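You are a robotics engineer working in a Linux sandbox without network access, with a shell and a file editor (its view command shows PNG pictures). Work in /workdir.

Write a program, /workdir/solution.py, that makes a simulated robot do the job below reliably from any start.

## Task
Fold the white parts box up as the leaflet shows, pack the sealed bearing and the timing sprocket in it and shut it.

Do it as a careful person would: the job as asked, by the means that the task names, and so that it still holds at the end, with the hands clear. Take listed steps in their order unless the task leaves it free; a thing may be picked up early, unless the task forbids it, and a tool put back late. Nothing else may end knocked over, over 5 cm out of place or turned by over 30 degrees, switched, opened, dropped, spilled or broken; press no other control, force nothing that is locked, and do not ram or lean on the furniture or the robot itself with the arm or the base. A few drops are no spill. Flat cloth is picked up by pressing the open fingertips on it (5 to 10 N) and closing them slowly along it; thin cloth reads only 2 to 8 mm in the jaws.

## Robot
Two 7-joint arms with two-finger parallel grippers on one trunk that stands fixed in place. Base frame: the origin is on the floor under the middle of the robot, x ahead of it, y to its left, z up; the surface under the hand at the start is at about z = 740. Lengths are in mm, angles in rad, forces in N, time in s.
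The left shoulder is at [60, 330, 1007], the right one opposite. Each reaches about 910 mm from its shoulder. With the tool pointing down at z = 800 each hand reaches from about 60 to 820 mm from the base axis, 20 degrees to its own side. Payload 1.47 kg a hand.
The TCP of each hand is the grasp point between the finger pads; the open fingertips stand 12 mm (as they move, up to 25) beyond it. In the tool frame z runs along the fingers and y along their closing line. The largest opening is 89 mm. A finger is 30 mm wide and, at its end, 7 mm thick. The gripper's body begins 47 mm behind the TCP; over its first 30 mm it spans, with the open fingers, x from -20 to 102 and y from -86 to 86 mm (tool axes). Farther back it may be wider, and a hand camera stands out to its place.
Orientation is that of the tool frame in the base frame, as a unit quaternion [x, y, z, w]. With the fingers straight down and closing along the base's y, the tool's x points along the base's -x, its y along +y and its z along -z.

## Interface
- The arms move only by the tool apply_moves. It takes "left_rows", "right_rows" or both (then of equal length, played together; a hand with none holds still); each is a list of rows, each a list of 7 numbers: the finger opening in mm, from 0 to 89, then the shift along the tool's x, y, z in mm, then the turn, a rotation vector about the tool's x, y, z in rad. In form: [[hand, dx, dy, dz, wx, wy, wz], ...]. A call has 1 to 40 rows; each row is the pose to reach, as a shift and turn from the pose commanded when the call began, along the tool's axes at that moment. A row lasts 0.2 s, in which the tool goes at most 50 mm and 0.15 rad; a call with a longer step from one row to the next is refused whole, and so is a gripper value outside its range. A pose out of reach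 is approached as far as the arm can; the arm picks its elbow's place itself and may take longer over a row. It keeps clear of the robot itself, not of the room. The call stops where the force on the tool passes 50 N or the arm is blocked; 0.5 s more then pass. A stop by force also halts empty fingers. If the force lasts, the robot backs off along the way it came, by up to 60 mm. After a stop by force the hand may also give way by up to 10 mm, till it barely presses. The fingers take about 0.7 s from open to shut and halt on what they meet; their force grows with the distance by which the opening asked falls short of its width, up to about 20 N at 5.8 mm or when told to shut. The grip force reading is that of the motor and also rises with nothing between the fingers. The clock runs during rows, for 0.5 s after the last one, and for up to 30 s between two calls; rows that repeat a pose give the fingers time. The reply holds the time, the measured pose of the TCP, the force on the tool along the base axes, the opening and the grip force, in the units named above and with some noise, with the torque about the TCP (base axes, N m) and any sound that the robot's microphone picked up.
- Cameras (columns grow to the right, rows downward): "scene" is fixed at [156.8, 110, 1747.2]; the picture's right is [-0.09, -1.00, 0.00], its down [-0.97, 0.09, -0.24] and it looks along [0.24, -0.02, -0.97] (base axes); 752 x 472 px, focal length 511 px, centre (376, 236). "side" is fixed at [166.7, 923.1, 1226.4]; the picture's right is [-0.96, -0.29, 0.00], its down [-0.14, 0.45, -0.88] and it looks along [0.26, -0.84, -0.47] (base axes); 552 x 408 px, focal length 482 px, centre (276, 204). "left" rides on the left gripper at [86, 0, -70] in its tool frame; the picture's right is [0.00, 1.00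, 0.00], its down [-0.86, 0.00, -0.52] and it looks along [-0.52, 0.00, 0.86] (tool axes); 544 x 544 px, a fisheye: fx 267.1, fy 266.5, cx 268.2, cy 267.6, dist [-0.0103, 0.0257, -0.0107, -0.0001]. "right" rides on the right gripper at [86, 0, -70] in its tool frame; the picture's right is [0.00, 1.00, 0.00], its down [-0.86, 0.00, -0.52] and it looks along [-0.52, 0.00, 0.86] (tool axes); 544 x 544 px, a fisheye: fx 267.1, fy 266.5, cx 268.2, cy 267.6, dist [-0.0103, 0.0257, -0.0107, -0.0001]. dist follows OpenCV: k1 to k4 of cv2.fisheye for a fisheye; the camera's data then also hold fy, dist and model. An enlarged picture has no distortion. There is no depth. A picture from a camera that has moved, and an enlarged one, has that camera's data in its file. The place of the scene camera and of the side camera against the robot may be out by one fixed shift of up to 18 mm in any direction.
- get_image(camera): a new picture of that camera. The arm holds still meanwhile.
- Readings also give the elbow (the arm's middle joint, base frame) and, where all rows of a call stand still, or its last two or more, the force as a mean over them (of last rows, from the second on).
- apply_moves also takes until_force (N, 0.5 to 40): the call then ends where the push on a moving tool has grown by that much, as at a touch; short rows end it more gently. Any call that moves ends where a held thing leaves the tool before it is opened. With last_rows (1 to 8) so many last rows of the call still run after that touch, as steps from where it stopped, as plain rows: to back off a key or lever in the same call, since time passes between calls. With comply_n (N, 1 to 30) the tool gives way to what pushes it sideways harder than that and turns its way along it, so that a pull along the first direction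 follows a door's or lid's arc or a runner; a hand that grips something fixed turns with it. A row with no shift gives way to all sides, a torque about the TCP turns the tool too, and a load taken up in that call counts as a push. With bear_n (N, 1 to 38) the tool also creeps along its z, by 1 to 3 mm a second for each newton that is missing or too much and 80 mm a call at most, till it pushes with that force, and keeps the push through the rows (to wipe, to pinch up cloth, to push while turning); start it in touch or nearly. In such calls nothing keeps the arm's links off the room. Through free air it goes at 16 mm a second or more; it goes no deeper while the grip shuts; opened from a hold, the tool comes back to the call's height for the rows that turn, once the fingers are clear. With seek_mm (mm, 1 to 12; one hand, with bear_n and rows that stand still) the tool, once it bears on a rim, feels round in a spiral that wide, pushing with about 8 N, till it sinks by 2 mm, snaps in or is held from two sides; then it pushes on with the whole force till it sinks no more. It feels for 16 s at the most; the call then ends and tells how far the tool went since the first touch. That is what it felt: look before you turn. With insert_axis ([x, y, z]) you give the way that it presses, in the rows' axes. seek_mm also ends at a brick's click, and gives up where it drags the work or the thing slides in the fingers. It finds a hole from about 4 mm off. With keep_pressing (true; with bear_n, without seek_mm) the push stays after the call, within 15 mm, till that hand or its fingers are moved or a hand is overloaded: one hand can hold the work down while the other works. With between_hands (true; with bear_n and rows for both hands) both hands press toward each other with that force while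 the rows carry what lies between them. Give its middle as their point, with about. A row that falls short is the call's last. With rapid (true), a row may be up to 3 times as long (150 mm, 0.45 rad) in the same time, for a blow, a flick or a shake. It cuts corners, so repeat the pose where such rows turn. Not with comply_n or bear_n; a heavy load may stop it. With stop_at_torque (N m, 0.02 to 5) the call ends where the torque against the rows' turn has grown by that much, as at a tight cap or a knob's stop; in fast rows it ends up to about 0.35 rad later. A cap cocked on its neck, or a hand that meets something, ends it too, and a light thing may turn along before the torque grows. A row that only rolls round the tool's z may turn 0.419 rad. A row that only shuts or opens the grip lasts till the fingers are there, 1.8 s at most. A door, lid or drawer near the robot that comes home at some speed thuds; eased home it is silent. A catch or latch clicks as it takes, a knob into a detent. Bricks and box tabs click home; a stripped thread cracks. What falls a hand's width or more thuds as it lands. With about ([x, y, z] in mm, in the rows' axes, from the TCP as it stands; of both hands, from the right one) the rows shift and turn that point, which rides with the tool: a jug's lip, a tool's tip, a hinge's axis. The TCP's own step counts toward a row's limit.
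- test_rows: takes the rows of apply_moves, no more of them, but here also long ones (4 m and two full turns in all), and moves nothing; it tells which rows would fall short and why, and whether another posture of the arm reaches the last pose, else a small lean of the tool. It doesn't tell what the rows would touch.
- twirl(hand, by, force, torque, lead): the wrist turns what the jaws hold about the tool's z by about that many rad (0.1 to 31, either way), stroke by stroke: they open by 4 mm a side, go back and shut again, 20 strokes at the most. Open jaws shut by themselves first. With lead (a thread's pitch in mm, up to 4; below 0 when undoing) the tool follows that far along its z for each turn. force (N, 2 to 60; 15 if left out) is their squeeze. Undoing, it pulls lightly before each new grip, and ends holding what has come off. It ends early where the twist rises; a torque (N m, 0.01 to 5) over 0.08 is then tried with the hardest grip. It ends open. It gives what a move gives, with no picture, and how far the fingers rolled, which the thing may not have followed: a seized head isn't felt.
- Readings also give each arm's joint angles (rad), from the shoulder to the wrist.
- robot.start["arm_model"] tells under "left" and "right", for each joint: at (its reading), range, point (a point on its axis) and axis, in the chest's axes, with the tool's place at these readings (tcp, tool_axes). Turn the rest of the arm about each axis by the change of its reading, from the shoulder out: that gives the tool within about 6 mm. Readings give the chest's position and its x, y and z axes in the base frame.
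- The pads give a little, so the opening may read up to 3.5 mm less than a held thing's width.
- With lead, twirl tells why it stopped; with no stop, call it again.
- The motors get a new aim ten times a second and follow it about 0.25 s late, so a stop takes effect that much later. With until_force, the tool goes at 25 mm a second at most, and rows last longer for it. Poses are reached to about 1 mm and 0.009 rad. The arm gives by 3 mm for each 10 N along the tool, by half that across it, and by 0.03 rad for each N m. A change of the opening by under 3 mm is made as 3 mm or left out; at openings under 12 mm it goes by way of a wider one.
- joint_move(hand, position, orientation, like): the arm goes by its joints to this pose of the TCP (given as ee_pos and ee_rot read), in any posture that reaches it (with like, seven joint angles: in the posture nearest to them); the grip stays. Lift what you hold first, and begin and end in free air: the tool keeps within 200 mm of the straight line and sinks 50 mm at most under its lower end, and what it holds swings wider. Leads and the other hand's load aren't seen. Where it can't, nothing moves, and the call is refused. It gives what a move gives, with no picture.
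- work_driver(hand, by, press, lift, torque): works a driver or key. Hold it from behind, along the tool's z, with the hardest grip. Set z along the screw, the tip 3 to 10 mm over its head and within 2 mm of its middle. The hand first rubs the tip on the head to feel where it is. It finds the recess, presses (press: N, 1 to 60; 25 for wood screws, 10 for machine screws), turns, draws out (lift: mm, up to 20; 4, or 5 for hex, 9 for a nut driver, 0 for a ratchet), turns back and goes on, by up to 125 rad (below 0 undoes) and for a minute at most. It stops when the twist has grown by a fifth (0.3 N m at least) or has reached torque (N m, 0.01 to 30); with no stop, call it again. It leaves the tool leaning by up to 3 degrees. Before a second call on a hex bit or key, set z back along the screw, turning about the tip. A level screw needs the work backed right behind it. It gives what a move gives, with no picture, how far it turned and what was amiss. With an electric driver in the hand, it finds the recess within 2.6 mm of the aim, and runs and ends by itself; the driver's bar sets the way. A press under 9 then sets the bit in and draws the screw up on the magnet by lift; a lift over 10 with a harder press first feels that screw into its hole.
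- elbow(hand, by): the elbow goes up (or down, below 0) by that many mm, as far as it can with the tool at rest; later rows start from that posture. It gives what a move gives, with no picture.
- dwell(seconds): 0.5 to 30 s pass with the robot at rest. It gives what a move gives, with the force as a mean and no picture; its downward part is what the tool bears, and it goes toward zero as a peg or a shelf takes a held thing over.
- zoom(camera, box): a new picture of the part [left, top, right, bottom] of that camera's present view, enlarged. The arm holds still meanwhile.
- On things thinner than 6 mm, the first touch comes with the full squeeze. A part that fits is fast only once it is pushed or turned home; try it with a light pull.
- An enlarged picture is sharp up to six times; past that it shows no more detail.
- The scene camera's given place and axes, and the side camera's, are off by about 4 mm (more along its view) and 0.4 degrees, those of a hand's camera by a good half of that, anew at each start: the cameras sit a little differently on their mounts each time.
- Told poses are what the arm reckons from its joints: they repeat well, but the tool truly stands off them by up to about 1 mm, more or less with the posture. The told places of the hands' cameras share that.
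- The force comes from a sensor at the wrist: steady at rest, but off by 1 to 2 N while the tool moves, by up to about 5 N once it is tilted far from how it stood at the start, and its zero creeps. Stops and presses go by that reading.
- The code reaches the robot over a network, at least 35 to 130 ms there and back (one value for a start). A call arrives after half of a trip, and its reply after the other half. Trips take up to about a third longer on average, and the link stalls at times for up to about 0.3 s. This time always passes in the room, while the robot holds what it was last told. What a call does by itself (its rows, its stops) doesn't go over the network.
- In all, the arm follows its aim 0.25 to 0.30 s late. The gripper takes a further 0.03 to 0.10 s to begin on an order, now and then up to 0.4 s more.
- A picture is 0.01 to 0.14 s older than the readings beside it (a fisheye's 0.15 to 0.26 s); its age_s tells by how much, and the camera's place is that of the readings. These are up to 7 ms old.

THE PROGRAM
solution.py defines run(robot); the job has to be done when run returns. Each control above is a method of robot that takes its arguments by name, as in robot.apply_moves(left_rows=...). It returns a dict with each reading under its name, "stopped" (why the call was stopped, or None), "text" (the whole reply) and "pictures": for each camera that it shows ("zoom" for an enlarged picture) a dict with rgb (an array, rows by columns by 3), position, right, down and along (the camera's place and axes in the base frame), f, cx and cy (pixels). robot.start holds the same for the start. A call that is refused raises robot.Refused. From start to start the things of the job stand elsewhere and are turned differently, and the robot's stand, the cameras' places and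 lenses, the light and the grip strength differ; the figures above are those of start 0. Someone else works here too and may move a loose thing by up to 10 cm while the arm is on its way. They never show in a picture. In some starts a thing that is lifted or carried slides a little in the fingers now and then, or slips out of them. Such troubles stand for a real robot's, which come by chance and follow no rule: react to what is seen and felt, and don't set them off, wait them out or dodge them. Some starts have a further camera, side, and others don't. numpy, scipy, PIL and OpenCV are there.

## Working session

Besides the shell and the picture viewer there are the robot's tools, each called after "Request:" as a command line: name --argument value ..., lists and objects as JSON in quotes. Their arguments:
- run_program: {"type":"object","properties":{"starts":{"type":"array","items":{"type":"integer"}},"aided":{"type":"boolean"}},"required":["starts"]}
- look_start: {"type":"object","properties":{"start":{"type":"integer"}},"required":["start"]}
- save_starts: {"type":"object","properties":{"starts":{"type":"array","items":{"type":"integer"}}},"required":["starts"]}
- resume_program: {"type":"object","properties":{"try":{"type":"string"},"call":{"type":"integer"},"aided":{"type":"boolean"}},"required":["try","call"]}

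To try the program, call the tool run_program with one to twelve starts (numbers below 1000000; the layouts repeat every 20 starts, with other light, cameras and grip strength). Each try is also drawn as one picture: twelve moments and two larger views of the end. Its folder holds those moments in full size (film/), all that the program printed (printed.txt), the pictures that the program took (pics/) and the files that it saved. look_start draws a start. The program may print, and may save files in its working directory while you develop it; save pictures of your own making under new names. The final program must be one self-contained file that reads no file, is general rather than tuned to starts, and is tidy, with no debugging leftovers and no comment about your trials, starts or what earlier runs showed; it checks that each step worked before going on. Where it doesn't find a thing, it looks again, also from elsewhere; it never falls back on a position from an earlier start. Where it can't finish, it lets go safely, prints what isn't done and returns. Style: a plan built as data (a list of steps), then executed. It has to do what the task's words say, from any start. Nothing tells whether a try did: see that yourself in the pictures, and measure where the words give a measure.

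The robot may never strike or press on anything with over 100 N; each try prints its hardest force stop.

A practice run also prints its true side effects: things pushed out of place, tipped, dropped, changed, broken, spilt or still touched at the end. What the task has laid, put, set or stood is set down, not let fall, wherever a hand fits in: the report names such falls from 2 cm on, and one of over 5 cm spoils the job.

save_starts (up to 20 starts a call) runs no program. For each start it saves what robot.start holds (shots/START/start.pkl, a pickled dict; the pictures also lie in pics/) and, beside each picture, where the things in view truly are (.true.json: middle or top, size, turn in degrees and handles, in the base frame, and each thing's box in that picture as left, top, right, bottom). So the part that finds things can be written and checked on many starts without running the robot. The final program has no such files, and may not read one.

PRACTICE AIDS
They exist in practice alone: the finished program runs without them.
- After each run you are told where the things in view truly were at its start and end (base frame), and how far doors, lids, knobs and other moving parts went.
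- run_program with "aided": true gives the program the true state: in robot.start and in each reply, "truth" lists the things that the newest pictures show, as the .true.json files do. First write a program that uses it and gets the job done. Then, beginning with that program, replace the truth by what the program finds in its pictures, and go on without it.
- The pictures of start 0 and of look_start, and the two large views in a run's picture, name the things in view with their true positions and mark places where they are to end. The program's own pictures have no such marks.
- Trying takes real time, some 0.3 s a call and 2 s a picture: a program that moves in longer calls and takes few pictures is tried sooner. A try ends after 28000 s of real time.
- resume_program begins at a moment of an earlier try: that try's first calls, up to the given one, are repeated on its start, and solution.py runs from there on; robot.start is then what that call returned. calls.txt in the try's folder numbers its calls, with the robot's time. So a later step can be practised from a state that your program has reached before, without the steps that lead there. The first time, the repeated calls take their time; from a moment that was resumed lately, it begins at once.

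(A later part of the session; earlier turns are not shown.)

```bash
cd /workdir/dev; ls -la; wc -l *.py; cat mk; cat x1.py
```

```text
total 140
drwxr-xr-x  3 agent agent  4096 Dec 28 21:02 .
drwxr-xr-x 10 agent agent  4096 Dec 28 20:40 ..
-rw-r--r--  1 agent agent 10638 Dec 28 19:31 core.py
-rw-r--r--  1 agent agent  6976 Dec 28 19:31 dbg.py
-rw-r--r--  1 agent agent 14064 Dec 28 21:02 eyes.py
-rw-r--r--  1 agent agent 25929 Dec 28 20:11 job.py
-rwxr-xr-x  1 agent agent   232 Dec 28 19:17 lg
-rw-r--r--  1 agent agent  5823 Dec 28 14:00 lib.py
-rwxr-xr-x  1 agent agent   686 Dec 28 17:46 mk
-rw-r--r--  1 agent agent  3097 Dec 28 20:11 mock.py
-rw-r--r--  1 agent agent  5701 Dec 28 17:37 model.py
-rw-r--r--  1 agent agent  1058 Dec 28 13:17 mont.py
drwxr-xr-x  2 agent agent  4096 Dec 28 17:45 old
-rw-r--r--  1 agent agent  7079 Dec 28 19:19 ops.py
-rw-r--r--  1 agent agent   538 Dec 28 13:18 rect.py
-rw-r--r--  1 agent agent   703 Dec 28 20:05 stat.py
-rw-r--r--  1 agent agent  1111 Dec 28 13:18 tr.py
-rw-r--r--  1 agent agent  2099 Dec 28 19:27 tt.py
-rw-r--r--  1 agent agent  1736 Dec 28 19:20 vlib.py
-rw-r--r--  1 agent agent  1292 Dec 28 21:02 x1.py
  245 core.py
  110 dbg.py
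  272 eyes.py
  581 job.py
  101 lib.py
   48 mock.py
  122 model.py
   19 mont.py
  144 ops.py
   11 rect.py
   11 stat.py
   19 tr.py
   24 tt.py
   38 vlib.py
   26 x1.py
 1771 total
#!/usr/bin/env python3
# mk [-r RUNDIR 'step words'] [NAME=value ...]
import sys,glob,os,pickle,base64
os.chdir('/workdir/dev'); a=sys.argv[1:]; pre='USE_TRUTH=False\nPEEKS=False\n'
if a and a[0]=='-r':
    st=pickle.load(open(f'/workdir/runs/{a[1]}/state.pkl','rb'))
    k=[x for x in st if a[2] in x][0]; pre+='RESUME=%r\n'%base64.b64encode(pickle.dumps((k,st[k]))).decode(); print(a[1],k,'call',st[k][0]); a=a[3:]
extra=[x for x in a if x.endswith('.py')]
pre+=''.join(x+'\n' for x in a if x not in extra)
open('../solution.py','w').write(''.join(open(f).read() for f in ('core.py','model.py','eyes.py','ops.py','job.py'))+'\n'+pre+''.join(open(f).read() for f in ['dbg.py']+extra))

def exp(job):
    rig, box = job.rig, job.box
    crease = Crease(rig, box, "right", -270, (0, 91.5), (0, -1), 184.5)
    hold = box.pose((0, 122, CARD), 270, (0, 25))
    job.reach({"right": crease.ready(), "left": hover(hold)})
    press_down(rig, {"left": hold})
    crease.prise(6.0, upto=42)
    PEEK(job,'prised')
    def arc(d):
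        cos, sin = np.cos(np.radians(d)), np.sin(np.radians(d))
        return crease.pose(183 * cos + 1.5 * sin - np.interp(d,(45,60),(3,0)), 1.5 + 183 * sin - np.interp(d,(45,70),(3,15)))
    for a in ((46,50),(55,60),(65,70),(75,80),(85,89)):
        rig.go('right',*map(arc,a),speed=40.,rest=2); PEEK(job,f'at {a}')
    for a in ((80,70,60,50),(45,40,35),(30,25,20),(15,10,5)):
        rig.go('right',*(crease.pose(183*np.cos(np.radians(d))+2,max(3,183*np.sin(np.radians(d))-30)) for d in a),speed=60.,rest=2); PEEK(job,f'at {a}')
    rig.go('right',crease.ready()); PEEK(job,'clear')
    rig.go('left',shifted(rig.pose('left'),UP*30),speed=20.); PEEK(job,'let go')
    job.look(job.box.folds, {'back wall':18,'lid':-24})
def exp2(job):
    fold_wing(job,'near'); PEEK(job,'wing')
    job.look(job.box.folds, {'back wall':14,'lid':-18,'near wing':98})
def run(robot):
    job=Job(robot)
    for f in (exp,exp2):
        LOG('STEP',f.__name__); f(job)
```

```bash
cd /workdir/dev; cat core.py model.py
```

```text
"""Fold the white parts box, pack the sealed bearing and the timing sprocket, and shut it."""

from contextlib import suppress
from dataclasses import dataclass, field
from functools import partial
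from typing import Callable

import cv2
import numpy as np
from scipy.spatial.transform import Rotation

HANDS = ("left", "right")
UP = np.array([0.0, 0.0, 1.0])
DOWN = np.diag([-1.0, 1.0, -1.0])
TABLE_Z = 740.0
TIP = np.array([0.0, 0.0, 24.0])    # end of the shut fingers, in the tool frame
FINGER = 15.0                       # half the width of a finger
JOINT_STIFFNESS = np.array([550.0, 500.0, 550.0, 1000.0, 600.0, 500.0, 300.0])  # N m / rad


class Failed(Exception):
    """A step did not do what it should."""


class Slipped(Failed):
    """What the jaws held has left them."""


def vec(*values):
    return np.array(values, float)


def rot_z(degrees):
    return Rotation.from_euler("z", degrees, degrees=True).as_matrix()


# A pose is seven numbers: the end of the shut fingers (x, y, z), the hand's yaw (unwrapped,
# degrees), how far the wrist leans toward +x and +y (degrees), and the opening of the jaws.

def orientation(pose):
    lean = Rotation.from_rotvec([-pose[5], pose[4], 0.0], degrees=True).as_matrix()
    return lean @ rot_z(pose[3]) @ DOWN


def tcp_of(pose):
    return pose[:3] - orientation(pose) @ TIP


def shifted(pose, by):
    return np.r_[pose[:3] + by, pose[3:]]


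def changed(pose, z=None, gap=None):
    pose = pose.copy()
    if z is not None:
        pose[2] = z
    if gap is not None:
        pose[6] = gap
    return pose


def finger_rise(gap):
    """How much shorter the fingers are at this opening than when shut."""
    return 54.3 - np.sqrt(55.0 ** 2 - (gap / 2 - 9.0) ** 2)


class Arm:
    """Kinematics of one arm, from the robot's own description of it."""

    def __init__(self, start, hand):
        model = start["arm_model"][hand]
        axes, origin = np.array(start["chest axes"]).T, np.array(start["chest position"])
        self.zero = np.array(model["at"])
        self.points = np.array(model["point"]) @ axes.T + origin
        self.axes = np.array(model["axis"]) @ axes.T
        self.tcp = axes @ model["tcp"] + origin
        self.tool = Rotation.from_matrix(axes @ np.array(model["tool_axes"]).T).as_matrix()

    def forward(self, joints):
        """Fingertip, orientation and the fingertip's Jacobian at these joint angles."""
        turn, shift, points, axes = np.eye(3), np.zeros(3), [], []
        steps = Rotation.from_rotvec(self.axes * (joints - self.zero)[:, None]).as_matrix()
        for step, point, axis in zip(steps, self.points, self.axes):
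            points.append(turn @ point + shift)
            axes.append(turn @ axis)
            shift = shift + turn @ (point - step @ point)
            turn = turn @ step
        tip = turn @ (self.tcp + self.tool @ TIP) + shift
        return tip, turn @ self.tool, np.vstack([np.cross(axes, tip - points).T, np.transpose(axes)])

    def upright_posture(self, pose):
        """Joint angles for the pose with the elbow straight above the arm's line."""
        joints = vec(0.2, 0.0, 0.0, 2.0, 0.0, 1.2, np.radians(abs(pose[3])) - 2.9)
        free, scale = [0, 1, 3, 4, 5, 6], vec(1, 1, 1, 300, 300, 300)
        for _ in range(40):
            tip, turn, jacobian = self.forward(joints)
            error = np.r_[pose[:3] - tip, Rotation.from_matrix(orientation(pose) @ turn.T).as_rotvec()]
            step = np.linalg.lstsq(jacobian[:, free] * scale[:, None], error * scale, rcond=None)[0]
            joints[free] += np.clip(step, -0.3, 0.3)
        return joints


class Rig:
    """Both arms: moves through poses and keeps track of what they were told."""

    def __init__(self, robot):
        self.robot, self.reading, self.clicks = robot, robot.start, 0
        self.arms = {hand: Arm(robot.start, hand) for hand in HANDS}
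        self.zero = {hand: np.zeros(3) for hand in HANDS}
        self.aim = {hand: vec(0, 0, 0, 0, 0, 0, min(89.0, robot.start[hand + "_width"])) for hand in HANDS}
        for hand in HANDS:
            self.aim[hand] = self.pose(hand)

    def note(self, reply):
        if "left_ee_pos" in reply:
            self.reading = reply
        self.clicks += sum(line.count("click") for line in reply["text"].splitlines() if line.startswith("heard"))
        return reply

    def picture(self, hand):
        return self.note(self.robot.get_image(camera=hand))["pictures"][hand]

    def wait(self, seconds):
        if seconds:
            self.note(self.robot.dwell(seconds=seconds))

    def pose(self, hand):
        """The measured pose, with the opening that was asked for."""
        turn = Rotation.from_quat(self.reading[hand + "_ee_rot"]).as_matrix()
        back = -turn[:, 2]
        lean = back[:2] * np.degrees(np.arctan2(np.hypot(*back[:2]), back[2])) / max(np.hypot(*back[:2]), 1e-9)
        flat = orientation(vec(0, 0, 0, 0, *lean)).T @ turn
        yaw, told = -np.degrees(np.arctan2(flat[1, 0], flat[0, 0])), self.aim[hand]
        yaw += 360 * np.round((told[3] - yaw) / 360)
        return np.r_[self.reading[hand + "_ee_pos"] + turn @ TIP, yaw, lean, told[6]]

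    def width(self, hand):
        return self.reading[hand + "_width"]

    def force(self, hand):
        return np.array(self.reading[hand + "_contact_force"]) - self.zero[hand]

    def tare(self, hand):
        self.zero[hand] = np.array(self.reading[hand + "_contact_force"])

    def give(self, hand, force):
        """How far the fingertips yield to this force."""
        jacobian = self.arms[hand].forward(np.array(self.reading[hand + "_joint angles"]))[2][:3]
        return jacobian @ (jacobian.T @ force / JOINT_STIFFNESS) / 1000

    def steps(self, hand, way, speed):
        """The way cut into poses that lie one row apart."""
        poses = [self.aim[hand]]
        for goal in way:
            last = poses[-1]
            only_rolls = not np.any(np.r_[(goal - last)[:3], goal[4:6], last[4:6]])
            turn = abs(goal[3] - last[3]) / (2.5 if only_rolls else 1) + np.hypot(*(goal - last)[4:6])
            far = max(np.linalg.norm(goal[:3] - last[:3]), np.linalg.norm(tcp_of(goal) - tcp_of(last)))
            count = max(1, int(np.ceil(max(far / (0.2 * speed), turn / 7.5) - 1e-6)))
            poses += list(np.linspace(last, goal, count + 1)[1:])
        return poses[1:]

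    def rows(self, hand, poses):
        origin, axes = tcp_of(self.aim[hand]), orientation(self.aim[hand]).T
        return [[float(pose[6]), *(axes @ (tcp_of(pose) - origin)).tolist(),
                 *Rotation.from_matrix(axes @ orientation(pose)).as_rotvec().tolist()] for pose in poses]

    def move(self, ways, speed=200.0, rest=0):
        """Move each hand through its list of poses, then stand for `rest` rows."""
        steps = {hand: self.steps(hand, way, speed) for hand, way in ways.items()}
        count = max(map(len, steps.values())) + rest
        for poses in steps.values():
            poses += [poses[-1]] * (count - len(poses))
        first = 0
        while first < count:
            size = 40
            for hand, poses in steps.items():
                turned = [abs(pose[3] - self.aim[hand][3]) > 150 for pose in poses[first:first + 40]]
                size = min(size, turned.index(True) if any(turned) else 40)
            parts = {hand: poses[first:first + size] for hand, poses in steps.items()}
            reply = self.note(self.robot.apply_moves(**{hand + "_rows": self.rows(hand, part)
                                                        for hand, part in parts.items()}))
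            for hand, part in parts.items():
                self.aim[hand] = part[-1]
            self.check(reply, parts)
            first += size

    def check(self, reply, hands):
        """Give up the move if it was stopped or fell short."""
        short = [hand for hand in hands if np.linalg.norm(self.pose(hand)[:3] - self.aim[hand][:3])
                 > 5 + 1.5 * np.linalg.norm(self.force(hand))
                 or abs(self.pose(hand)[3] - self.aim[hand][3]) > 6]
        if reply["stopped"] or short:
            for hand in HANDS if reply["stopped"] else short:
                self.aim[hand] = self.pose(hand)
            why = reply["stopped"] or "out of reach"
            raise (Slipped if "left the tool" in why else Failed)(f"a move was cut short ({why})")

    def go(self, hand, *way, **options):
        self.move({hand: list(way)}, **options)

    def grip(self, hand, gap, rest=5):
        self.go(hand, changed(self.aim[hand], gap=gap), rest=rest)

    def rise(self, hands, height):
        """Take the load off without dragging anything, then go straight up to this height over the bench."""
        self.move({hand: [shifted(self.pose(hand), UP * 4)] for hand in hands}, speed=40.0)
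        self.move({hand: [changed(self.aim[hand], z=max(self.aim[hand][2], TABLE_Z + height))] for hand in hands})

    def straighten(self, hand, pose):
        """Go to a pose high in free air with the elbow upright."""
        self.note(self.robot.joint_move(
            hand=hand, position=tcp_of(pose).tolist(), like=self.arms[hand].upright_posture(pose).tolist(),
            orientation=Rotation.from_matrix(orientation(pose)).as_quat().tolist()))
        self.aim[hand] = changed(pose, gap=self.aim[hand][6])

    def bear(self, wants, speed=20.0, tries=3, within=1.5):
        """Lean on things: each hand goes to its pose and on until it feels its force."""
        aims = {hand: shifted(pose, -self.give(hand, force)) for hand, (pose, force) in wants.items()}
        for _ in range(tries):
            self.move({hand: [aim] for hand, aim in aims.items()}, speed=speed, rest=2)
            misses = {hand: force - self.force(hand) for hand, (_, force) in wants.items()}
            worst = max(np.abs(miss).max() for miss in misses.values())
            LOG('bear', *misses.values())
            if worst < within:
                break
            aims = {hand: shifted(aims[hand], -self.give(hand, miss)) for hand, miss in misses.items()}
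        return worst


class Frame:
    """The blank's own axes: origin on the table under the middle of its floor, y toward the lid."""

    def __init__(self, x, y, yaw):
        self.origin, self.yaw, self.axes = vec(x, y, TABLE_Z), yaw, rot_z(yaw)

    def point(self, local):
        return self.origin + np.asarray(local, float) @ self.axes.T

    def local(self, point):
        return (np.asarray(point)[..., :3] - self.origin) @ self.axes

    def pose(self, local, yaw, lean=(0, 0), gap=0.0):
        return np.r_[self.point(local), yaw + self.yaw, self.axes[:2, :2] @ lean, gap]



# ---------------------------------------------------------------- the blank

CARD = 3.0


def paired(name, parent, hinge, out, outline):
    """The panel on the robot's side of the box and its mirror image on the far side."""
    return {f"{where} {name}": (parent.format(where), vec(*hinge) * (side, 1), vec(*out) * (side, 1),
                                np.array(outline) * (side, 1)) for where, side in SIDES.items()}


def centred(parent, hinge, out, half):
    """A panel on the box's middle line, from the half of its outline with x > 0."""
    return parent, vec(0, hinge), vec(0, out), np.array(half + [(-x, y) for x, y in half[::-1]])


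SIDES = {"near": -1, "far": 1}
EAR = [(90.5, 88.3), (136.5, 88.3), (136.5, 128.3), (126.5, 148.3), (90.5, 148.3)]
WING = [(82, 150), (97, 157), (111, 171), (125.5, 200), (125.5, 294), (82, 311.5)]

# Panel: its parent, a point of its hinge, the way from the hinge into it, its flat outline.
PANELS = {
    "floor": centred(None, 0, 1, [(86.5, -91.5), (86.5, 91.5)]),
    **paired("side", "floor", (86.5, 0), (1, 0), [(86.5, -88.3), (138, -88.3), (138, 88.3), (86.5, 88.3)]),
    **paired("front ear", "{} side", (0, -88.3), (0, -1), [(x, -y) for x, y in EAR]),
    **paired("back ear", "{} side", (0, 88.3), (0, 1), EAR),
    "front wall": centred("floor", -91.5, -1, [(88.5, -91.5), (88.5, -142.6)]),
    "wall top": centred("front wall", -142.6, -1, [(84.5, -142.6), (84.5, -149.5)]),
    "inner wall": centred("wall top", -149.5, -1, [(84, -149.5), (81.5, -200)]),
    "back wall": centred("floor", 91.5, 1, [(87.5, 91.5), (87.5, 142.6)]),
    "lid": centred("back wall", 142.6, 1, [(83, 142.6), (83, 316)]),
    **paired("wing", "lid", (82, 0), (1, 0), WING),
    "flap": centred("lid", 316, 1, [(78, 316), (66, 360)]),
}

NAMES = list(PANELS)


def is_fold(name, a, b):
    """Whether this edge of the panel is a crease rather than a cut."""
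    lines = [(hinge, out) for other, (parent, hinge, out, _) in PANELS.items() if parent and name in (parent, other)]
    return any(abs((a - hinge) @ out) < 1.5 and abs((b - hinge) @ out) < 1.5 for hinge, out in lines)


class Slab:
    """One flat panel as a solid: its bounding planes, and points along its edges."""

    def __init__(self, name):
        outline = PANELS[name][3]
        normals, offsets, white, points, tangents = [UP, -UP], [CARD, 0.0], [True, True], [], []
        for a, b in zip(outline, np.roll(outline, -1, axis=0)):
            length = np.linalg.norm(b - a)
            tangent = np.r_[b - a, 0] / length
            normal = np.cross(tangent, UP)
            normal *= np.sign(normal[:2] @ (a - outline.mean(0)))
            normals.append(normal)
            offsets.append(normal[:2] @ a)
            white.append(is_fold(name, a, b))
            for far in np.arange(length % 6 / 2 + 3, length, 6):
                points += [np.r_[a, height] + far * tangent for height in (0, CARD)]
                tangents += [tangent] * 2
        self.normals, self.offsets, self.white = np.array(normals), np.array(offsets), np.array(white)
        self.points, self.tangents = np.array(points), np.array(tangents)


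SLABS = [Slab(name) for name in NAMES]
OWNER = np.concatenate([[index] * len(slab.points) for index, slab in enumerate(SLABS)])


class Box(Frame):
    """Where the blank lies and how far each of its panels is folded, in degrees."""

    def __init__(self, x, y, yaw, folds=None):
        super().__init__(x, y, yaw)
        self.folds = {name: 0.0 for name in NAMES[1:]} | (folds or {})

    def numbers(self):
        return vec(*self.origin[:2], self.yaw, *self.folds.values())

    @staticmethod
    def of(numbers):
        return Box(*numbers[:3], dict(zip(NAMES[1:], numbers[3:])))

    def folded(self, folds):
        return Box(*self.origin[:2], self.yaw, self.folds | folds)

    def placings(self):
        """Each panel's turn and shift from the flat drawing to the base frame."""
        placed = {NAMES[0]: (self.axes, self.origin)}
        for name, angle in self.folds.items():
            parent, hinge, out, _ = PANELS[name]
            turn, shift = placed[parent]
            fold = cv2.Rodrigues(np.radians(angle) * vec(out[1], -out[0], 0))[0]
            pivot = vec(*hinge, CARD / 2)
            placed[name] = turn @ fold, shift + turn @ (pivot - fold @ pivot)
        return list(placed.values())

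    def edges(self):
        """Points along all edges, and the edges' directions there."""
        placed = list(zip(SLABS, self.placings()))
        return (np.vstack([slab.points @ turn.T + shift for slab, (turn, shift) in placed]),
                np.vstack([slab.tangents @ turn.T for slab, (turn, _) in placed]))

    def distance(self, points):
        """About how far these points lie outside the flat blank, seen from above."""
        flat = self.local(points)[..., :2]
        return np.min([(flat @ slab.normals[2:, :2].T - slab.offsets[2:]).max(-1) for slab in SLABS], 0)

    def cast(self, eye, targets):
        """Where the rays from the eye first meet the card (1 at the target), and if it is white there."""
        depth, white = np.full(len(targets), np.inf), np.zeros(len(targets), bool)
        for slab, (turn, shift) in zip(SLABS, self.placings()):
            normals = slab.normals @ turn.T
            slope = (targets - eye) @ normals.T + 1e-12
            cross = (slab.offsets - normals @ (eye - shift)) / slope
            entries = np.where(slope < 0, cross, -np.inf)
            entry = entries.max(1)
            hit = (entry < np.where(slope > 0, cross, np.inf).min(1)) & (entry < depth)
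            depth[hit], white[hit] = entry[hit], slab.white[entries[hit].argmax(1)]
        return depth, white
```

```bash
cd /workdir/dev; cat eyes.py ops.py
```

```text
# ---------------------------------------------------------------- pictures

PARTS = {"bearing": 18.0, "sprocket": 10.0}    # the height at which each part's marks are looked for
WOOD_BLUE = 0.64    # blue over red of the bench, with the card taken as white
GRIPPER_ROW = 283   # the shut fingers show in a wedge below this row of a hand's picture


class Camera:
    """What is learned about a hand's camera: its mount's shift and turn, and how white looks in it."""

    def __init__(self):
        self.mount, self.tint = np.zeros(6), None


class View:
    """A picture from a hand's fisheye camera."""

    def __init__(self, picture, camera):
        self.picture, self.camera, self.mount = picture, camera, camera.mount
        self.axes = np.array([picture[name] for name in ("right", "down", "along")])
        rgb = cv2.GaussianBlur(np.asarray(picture["rgb"], np.float32), (0, 0), 0.6)
        pixels = rgb[:GRIPPER_ROW].reshape(-1, 3)
        white = pixels[pixels[:, 2] >= np.percentile(pixels[:, 2], 96)].mean(0)
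        if camera.tint is None:
            camera.tint = white / white[0]
        self.colours = rgb / (camera.tint * white[0])
        self.whiteness = (self.colours[..., 2] - WOOD_BLUE * self.colours[..., 0]) / (1 - WOOD_BLUE)

    def eye(self):
        return self.picture["position"] + self.mount[:3] @ self.axes

    def project(self, points):
        picture = self.picture
        ray = (points - self.eye()) @ (cv2.Rodrigues(np.radians(self.mount[3:]))[0] @ self.axes).T
        off = np.maximum(np.hypot(ray[..., 0], ray[..., 1]), 1e-9)
        angle = np.arctan2(off, ray[..., 2])
        bent = angle * np.polyval([*picture["dist"][::-1], 1], angle ** 2)
        return ray[..., :2] * (bent / off)[..., None] * (picture["f"], picture["fy"]) + (picture["cx"], picture["cy"])

    def shows(self, pixels):
        u, v = pixels[..., 0], pixels[..., 1]
        middle = np.hypot(u - self.picture["cx"], v - self.picture["cy"])
        lowest = GRIPPER_ROW + np.clip(1.3 * (abs(u - self.picture["cx"]) - 25), 0, 110)
        return (u > 3) & (u < self.colours.shape[1] - 4) & (v > 3) & (v < lowest) & (middle < 295)

    @staticmethod
    def read(image, pixels):
        return cv2.remap(image, pixels.astype(np.float32), None, cv2.INTER_LINEAR, borderMode=cv2.BORDER_REPLICATE)

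    def outline(self, box):
        """The edge points at which white card should end here: their numbers, pixels and outward normals."""
        points, tangents = box.edges()
        pixels, eye = self.project(points), self.eye()
        index = np.flatnonzero(self.shows(pixels))
        points, pixels = points[index], pixels[index]
        aside = np.cross(points - eye, tangents[index])
        aside /= np.linalg.norm(aside, axis=1)[:, None]
        depth, white = (np.reshape(each, (3, -1)) for each in
                        box.cast(eye, np.vstack([points, points - 1.2 * aside, points + 1.2 * aside])))
        keep = (depth[0] > 0.997) & (white[1] != white[2])
        along = self.project(points + tangents[index]) - pixels
        normals = along[:, ::-1] * (1, -1) / np.linalg.norm(along, axis=1)[:, None]
        normals *= (np.sign(np.sum(normals * (self.project(points + aside) - pixels), 1)) * (2 * white[1] - 1))[:, None]
        return index[keep], pixels[keep], normals[keep]

    def drops(self, pixels, normals, offsets):
        """How much the whiteness falls across each edge point, at these offsets along its normal."""
        if not len(pixels):
            return np.zeros((0, len(offsets)))
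        places = pixels[:, None] + normals[:, None] * offsets[:, None]
        ahead, beside = 1.1 * normals[:, None], normals[:, None, ::-1] * (1, -1)
        inside, outside = (np.mean([self.read(self.whiteness, places + side * ahead + step * beside)
                                    for step in (-1.3, 0, 1.3)], 0) for side in (-1, 1))
        return (inside - outside) / (np.maximum(np.maximum(inside, outside), 0) + 0.25)

    def match(self, box, span):
        """Pair the outline with the nearest strong edges of the picture, `span` pixels off at most."""
        index, pixels, normals = self.outline(box)
        offsets = np.arange(-span, span + 0.1, 0.25)
        drops = self.drops(pixels, normals, offsets)
        best = (drops * (1 - 0.4 * (offsets / span) ** 2)).argmax(1)
        keep = drops[np.arange(len(best)), best] > 0.18
        return index[keep], (pixels + normals * offsets[best][:, None])[keep], normals[keep]


def refine(views, box, spans, loose=(), calibrate=False):
    """Fit the box's place and folds (mainly the loose ones), or else its place and the cameras' mounts."""
    mounts = list({view.camera: view.mount for view in views}.values()) if calibrate else []
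    free = 3 if calibrate else len(NAMES) + 2
    guess = np.r_[box.numbers()[:free], np.zeros(6 * len(mounts))]
    slack = np.r_[[100.0] * 3, [6.0 if name in loose else 0.6 for name in NAMES[1:free - 2]],
                  np.tile([2.0] * 3 + [0.3] * 3, len(mounts))]
    numbers = np.concatenate([box.numbers()[:free], *mounts])

    def placed(numbers):
        for mount, values in zip(mounts, numbers[free:].reshape(-1, 6)):
            mount[:] = values
        return Box.of(np.r_[numbers[:free], box.numbers()[free:]])

    def misses(numbers):
        points = placed(numbers).edges()[0]
        return np.concatenate([np.sum((view.project(points[index]) - pixels) * normals, 1)
                               for view, (index, pixels, normals) in zip(views, matches)])

    for span in spans:
        matches = [view.match(placed(numbers), span) for view in views]
        miss = misses(numbers)
        jacobian = np.column_stack([misses(numbers + step) - miss for step in np.eye(len(numbers)) / 100]) * 100
        step = np.zeros(len(numbers))
        for width in (span, span / 2, span / 4, span / 4):
            weighted = jacobian.T / (1 + ((miss + jacobian @ step) / width) ** 2)
            step = np.linalg.solve(weighted @ jacobian + np.diag(slack ** -2),
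                                   (guess - numbers) / slack ** 2 - weighted @ miss)
        numbers = numbers + step
        numbers[3:free] = np.maximum(numbers[3:free], [-35.0 * ("ear" in name or name == "lid") for name in NAMES[1:free - 2]])
    return placed(numbers)


def evidence(views, box, span=0.8):
    """For every edge point that should show: its panel, and how many pixels off it does show (inf if not)."""
    owners, misses, offsets = [], [], np.arange(-span, span + 0.1, 0.8)
    for view in views:
        index, pixels, normals = view.outline(box)
        owners.append(OWNER[index])
        misses.append(np.where(view.drops(pixels, normals, offsets) > 0.18, abs(offsets), np.inf).min(1))
    return np.concatenate(owners), np.concatenate(misses)


def agreement(views, box):
    """The share of the box's outline that the pictures bear out."""
    misses = evidence(views, box)[1]
    return np.isfinite(misses).sum() / max(len(misses), 100)


def bench_grid(middle, half, step, z):
    x, y = (np.arange(-size, size + 1, step) + centre for centre, size in zip(middle, half))
    return np.stack(np.meshgrid(x, y, [z], indexing="ij"), -1)[:, :, 0]


def from_above(view, grid):
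    """The picture's colours on a level grid, and where it shows that grid."""
    pixels = view.project(grid)
    return view.read(view.colours, pixels), view.shows(pixels)


def is_card(colours):
    return (colours[..., 2] > 0.82 * colours[..., 0]) & (colours[..., 2] > 0.45)


def is_wood(colours):
    return (abs(colours[..., 2] / (colours[..., 0] + 0.01) - WOOD_BLUE) < 0.09) & (colours[..., 0] > 0.22)


def search(views, box, reach, turn):
    """Find the box within `reach` mm and `turn` degrees by the shape of its white area."""
    step, half = 4, 400
    middle = box.origin[:2]
    near, wide = (bench_grid(middle, (size, size), step, TABLE_Z + CARD) for size in (half, half + reach))
    turns, scores = np.arange(-turn, turn + 1, 3), 0
    for view in views:
        colours, shown = from_above(view, wide)
        seen = (np.where(is_card(colours), 1, -1) * shown).astype(np.float32)
        shape = np.isfinite(box.cast(view.eye(), near.reshape(-1, 3))[0]).reshape(near.shape[:2]).astype(np.float32)
        shape = 2 * shape - cv2.dilate(shape, np.ones((11, 11)))
        pivot = (half / step, half / step)
        scores += np.array([cv2.matchTemplate(seen, cv2.warpAffine(
            shape, cv2.getRotationMatrix2D(pivot, float(angle), 1), shape.shape), cv2.TM_CCORR) for angle in turns])
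    best, row, column = np.unravel_index(scores.argmax(), scores.shape)
    return Box(*(middle - reach + step * vec(row, column)), box.yaw + turns[best], box.folds)


def judge(views, place):
    """A measure of how well a box at about this place explains the pictures, by its edges and its area."""
    grid = bench_grid(place.point((0, 80, 0))[:2], (200, 340), 6, TABLE_Z)
    cells = []
    for view in views:
        colours, shown = from_above(view, grid)
        worth = (1.0 * is_card(colours) - is_wood(colours)) * shown
        cells.append((view.eye(), grid[worth != 0], worth[worth != 0]))

    def merit(box):
        edges = np.sum(np.maximum(1 - evidence(views, box, 2.4)[1] / 4, -0.5))
        return edges + sum(worth @ np.isfinite(box.cast(eye, points)[0]) for eye, points, worth in cells)
    return merit


def track(views, box, before, after):
    """The box as the pictures show it, or None. Some folds may be anywhere from `before` to `after`."""
    def fitted(boxes, loose):
        return [refine(views, box, (10, 6, 4, 2.5, 2, 2), loose) for box in boxes]
    ends = [box.folded(after), box] if after else [box]
    places = fitted(ends, ())
    if max(agreement(views, place) for place in places) < 0.7:
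        places += fitted([search(views, end, 140, 30) for end in ends], ())
    place = max(places, key=lambda place: np.isfinite(evidence(views, place)[1]).sum())
    merit = judge(views, place)
    way = [place.folded({name: before[name] + share * (after[name] - before[name]) for name in after})
           for share in np.linspace(0, 1, 16 * bool(after))]
    found = max(fitted([place.folded(end.folds) for end in ends] + sorted(way, key=merit)[-2:], after), key=merit)
    return found if agreement(views, found) > 0.7 else None


def ring(inner, outer, step):
    """A kernel that takes the mean between two radii."""
    reach = np.arange(-40, 40 + step / 2, step)
    radius = np.hypot(*np.meshgrid(reach, reach))
    kernel = ((radius >= inner) & (radius <= outer)).astype(np.float32)
    return kernel / kernel.sum()


def likeness(view, name, grid, step, box):
    """How much each point of the grid looks like the middle of the part, and how well it is seen."""
    colours, shown = from_above(view, grid)
    coarse = grid[::4, ::4]
    unhidden = np.float32(box.cast(view.eye(), coarse.reshape(-1, 3))[0] > 1).reshape(coarse.shape[:2])
    red, green, blue = np.moveaxis(colours, -1, 0)

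    def mean(image, inner, outer):
        return cv2.filter2D(image.astype(np.float32), -1, ring(inner, outer, step))
    seal = (red - 1.84 * green + 0.84 * blue) * 5    # the bearing's red seal; nil for wood and for grey
    score = (mean(seal, 13, 20) - np.maximum(mean(seal, 0, 8), mean(seal, 26, 32))) / (mean(red, 31, 39) + 0.05)
    if name == "sprocket":
        dark = np.clip((blue / (red + 0.01) - 0.7) / 0.2, 0, 1) * np.clip((0.6 - red) / 0.15, 0, 1)
        score = mean(dark, 0, 23) - 1.5 * mean(dark, 31, 39) - np.clip(score, 0, 1)
    unhidden = mean(cv2.resize(unhidden, shown.shape[::-1]), 0, 25)
    return score, (mean(shown, 0, 30) > 0.97) * ((unhidden + 0.1) / np.linalg.norm(grid - view.eye(), axis=-1)) ** 4


def find_part(views, name, middle, half, box, bench):
    """The part's middle, if it lies within `half` of `middle` and on the bench, or else None."""
    step = 2
    grid = bench_grid(middle, np.add(half, 40), step, TABLE_Z + PARTS[name] + 1)
    scores, weights = np.moveaxis([likeness(view, name, grid, step, box) for view in views], 1, 0)
    score = np.sum(scores * weights, 0) / (np.sum(weights, 0) + 1e-30) * np.all(abs(grid[..., :2] - middle) <= half, -1)
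    score *= bench.read(bench.inside, grid) > 5
    best = np.unravel_index(score.argmax(), score.shape)
    SCORES[name] = score[best], (score * (np.linalg.norm(grid - grid[best], axis=-1) > 45)).max()
    if score[best] < 0.5:
        return None
    return grid[(score > 0.85 * score[best]) & (np.linalg.norm(grid - grid[best], axis=-1) < 15)].mean(0)[:2]


class Bench:
    """A map of the bench: how far each point lies inside its rim, and from what stands on it."""

    STEP = 4

    def __init__(self, views, box):
        self.grid = bench_grid((500, 0), (440, 720), self.STEP, TABLE_Z)
        wood, seen = np.zeros((2, *self.grid.shape[:2]), bool)
        for view in views:
            colours, shown = from_above(view, self.grid)
            wood |= shown & is_wood(cv2.blur(colours, (2, 2)))
            seen |= shown
        wood = cv2.morphologyEx(wood.astype(np.uint8), cv2.MORPH_OPEN, np.ones((5, 5)))
        _, labels, stats, _ = cv2.connectedComponentsWithStats(wood)
        wood = (stats[:, cv2.CC_STAT_AREA] > 1500)[labels] & (wood > 0)
        top = cv2.fillConvexPoly(np.zeros(wood.shape, np.uint8), cv2.convexHull(cv2.findNonZero(np.uint8(wood))), 1)
        other = top & np.uint8(seen & ~wood & (box.distance(self.grid) > 14))
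        _, labels, stats, _ = cv2.connectedComponentsWithStats(cv2.morphologyEx(other, cv2.MORPH_OPEN, np.ones((9, 9))))
        taken = np.uint8((stats[:, cv2.CC_STAT_AREA] > 700)[labels] & (labels > 0))
        self.inside = self.distance(top) - self.distance(1 - top)
        self.room = self.distance(1 - taken)

    def distance(self, mask):
        return cv2.distanceTransform(mask, cv2.DIST_L2, 5) * self.STEP

    def read(self, layer, points):
        cells = np.rint((points[..., :2] - self.grid[0, 0, :2]) / self.STEP).astype(int)
        return layer[tuple(np.moveaxis(np.clip(cells, 0, np.array(layer.shape) - 1), -1, 0))]


# ---------------------------------------------------------------- touching the card

MOST_GIVE = 32.0    # an arm that is kept much farther than this from its aim counts as blocked


def lowest_corner(pose):
    """How far the lowest corner of the shut fingers lies under the middle of their end."""
    return np.abs(orientation(pose)[2, :2]) @ [FINGER, 4.6]


def hover(pose, height=10.0):
    return shifted(pose, UP * (height + lowest_corner(pose)))


def press_down(rig, spots, force=26.0):
    """From just above its spot, each hand presses straight down on the card."""
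    rig.move({hand: [hover(spot, -2.5)] for hand, spot in spots.items()}, speed=25.0, rest=2)
    force = min(force, *(MOST_GIVE / np.linalg.norm(rig.give(hand, UP)) for hand in spots))
    wants = {hand: (changed(hover(spot, 0), z=rig.pose(hand)[2]), UP * force) for hand, spot in spots.items()}
    if rig.bear(wants, speed=30.0, within=0.12 * force + 1) > 0.4 * force + 1:
        raise Failed("the card is not where the hand presses")


class Crease:
    """A hinge line on the bench, and a shut hand that works on its panel with its narrow side."""

    def __init__(self, rig, box, hand, yaw, at, out, length):
        self.rig, self.box, self.hand, self.yaw = rig, box, hand, yaw
        self.at, self.out, self.length = vec(*at, 0), vec(*out, 0), length

    def pose(self, away, z, force=(0, 0)):
        """The finger's leading edge so far from the hinge and so high, when it bears `force`."""
        pose = self.box.pose(self.at + self.out * (away + FINGER) + UP * z, self.yaw)
        return shifted(pose, -self.rig.give(self.hand, self.push(*force)))

    def ready(self):
        return self.pose(self.length + 6, 8)

    def push(self, outward, upward):
        return self.box.axes @ self.out * outward + UP * upward

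    def where(self):
        offset = self.box.local(self.rig.pose(self.hand)) - self.at
        return offset @ self.out - FINGER, offset[2]

    def felt(self):
        force = self.rig.force(self.hand) @ self.box.axes
        return force @ self.out, force[2]

    def touch(self):
        """Feel for the card's edge just above the bench, and tell where it is."""
        self.rig.go(self.hand, self.pose(self.length + 7, 1.3), speed=25.0, rest=2)
        if self.felt()[1] > 2.0 and self.where()[1] > 2.3:
            raise Failed("the finger stands on the card instead of beside it")
        for away in self.length - np.arange(1.5, 12, 2):
            self.rig.go(self.hand, self.pose(away, 1.3), speed=15.0, rest=2)
            if self.felt()[0] > 1.3:
                return self.where()[0]
        raise Failed("the card's edge is not where it was seen")

    def bite(self, edge, force):
        """With the fingertips down on the bench, push against the card's edge, and tell where it is."""
        self.rig.go(self.hand, self.pose(edge + 1.5, self.where()[1]), self.pose(edge + 1.5, -0.8),
                    self.pose(edge - 2.5, -0.8), speed=10.0, rest=2)
        LOG('seat', np.array(self.where()), np.array(self.felt()))
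        self.rig.bear({self.hand: (self.pose(*self.where()), self.push(force, 2.0))}, speed=8.0, within=1.2)
        LOG('bite', np.array(self.where()), np.array(self.felt()))
        return self.where()[0]

    def prise(self, force, upto=46, sag=0.0):
        """Lift the panel's edge off the bench by friction, far enough for the crease to set."""
        rig, hand, length = self.rig, self.hand, self.length

        def arc(degrees):
            angle, reach = np.radians(degrees), length - sag * min(1, degrees / 20) ** 2 - 4 * (degrees / upto) ** 2
            return shifted(start, self.push(reach * np.cos(angle) - length, reach * np.sin(angle) + min(2, degrees / 2)))
        for more in (1.0, 1.15, 1.3):
            edge = self.touch()
            LOG('touch', np.array(self.where()), np.array(self.felt()))
            edge = self.bite(edge, 0.75 * force * more)
            rig.go(hand, shifted(rig.aim[hand], UP * 5), speed=3.0)
            rig.go(hand, self.pose(edge + 2.5, 4), speed=10.0)
            edge = self.bite(edge + 0.5, force * more)
            start = rig.aim[hand]
            angles = np.r_[np.degrees(np.arange(1, 11) / length), np.linspace(630 / length, upto, 20)]
            rig.go(hand, *map(arc, angles), speed=30.0, rest=2)
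            LOG('prise', edge - length, np.array(self.where()), np.array(self.felt()))
            if self.felt()[0] > 2.0:
                self.at += self.out * (edge + 1 - length)
                return
            rig.go(hand, self.pose(length + 6, self.where()[1]), self.ready(), speed=50.0)
        raise Failed("the card's edge slid off the finger")

    def fold_over(self, degrees, hold, aside=(0, 0, 0), force=4.5):
        """Get behind the raised panel, push it over, keep it there for a while and ease it back."""
        rig, hand, length = self.rig, self.hand, self.length

        def arc(degrees):
            cos, sin = np.cos(np.radians(degrees)), np.sin(np.radians(degrees))
            bear = force * sin, -force * cos * (degrees > 90)
            if degrees <= 90:
                return self.pose(length * cos + 1.5 * sin, max(3.5, 1.5 + length * sin - 13), bear)
            return self.pose((length - 13) * cos + 1.5 * sin, 1.5 + (length - 13) * sin - 1.5 * cos, bear)
        rig.go(hand, self.pose(length + 3, self.where()[1]), self.pose(length + 3, 3.5), speed=50.0)
        self.at += aside
        rig.go(hand, *map(arc, np.linspace(20, degrees, 24)), speed=50.0, rest=2)
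        LOG('over', degrees, np.array(self.where()), np.array(self.felt()))
        rig.wait(hold)
        rig.go(hand, *map(arc, np.linspace(degrees, 0.45 * degrees - 10, 9)), speed=80.0)


def forward(degrees):
    """The direction of a front panel that is folded this far in all, in the box's axes."""
    return vec(0, -np.cos(np.radians(degrees)), np.sin(np.radians(degrees)))


def backward(degrees):
    """The same for a back panel."""
    return forward(180 - degrees)


def on_inner_wall(wall, roll, reach):
    """A point of the inner wall's outer face; `roll` is the sum of the two folds at the wall's top."""
    return (vec(0, -91.5, 1.5) + 51.1 * forward(wall) + 6.9 * forward(wall + 0.58 * roll)
            + reach * forward(wall + roll) - 1.5 * forward(wall + roll + 90))


def on_back(reach, *folds):
    """A point of the outer face of the back wall, the lid or the flap, given the folds up to it."""
    angles = np.cumsum(folds)
    hinge = sum((length * backward(angle) for length, angle in zip((51.1, 173.4), angles[:-1])), vec(0, 91.5, 1.5))
    return hinge + reach * backward(angles[-1]) + 1.5 * backward(angles[-1] - 90)


def from_behind(box, point, lean=50):
    """The left hand, leaning back, with the leading edge of its fingertips at this point."""
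    return box.pose(point + 4.6 * backward(-lean), 180, (0, lean))


def from_front(box, point, lean=45):
    """The right hand, leaning to the front, with the leading edge of its fingertips at this point."""
    return box.pose(point - 4.6 * backward(lean), -180, (0, -lean))
```

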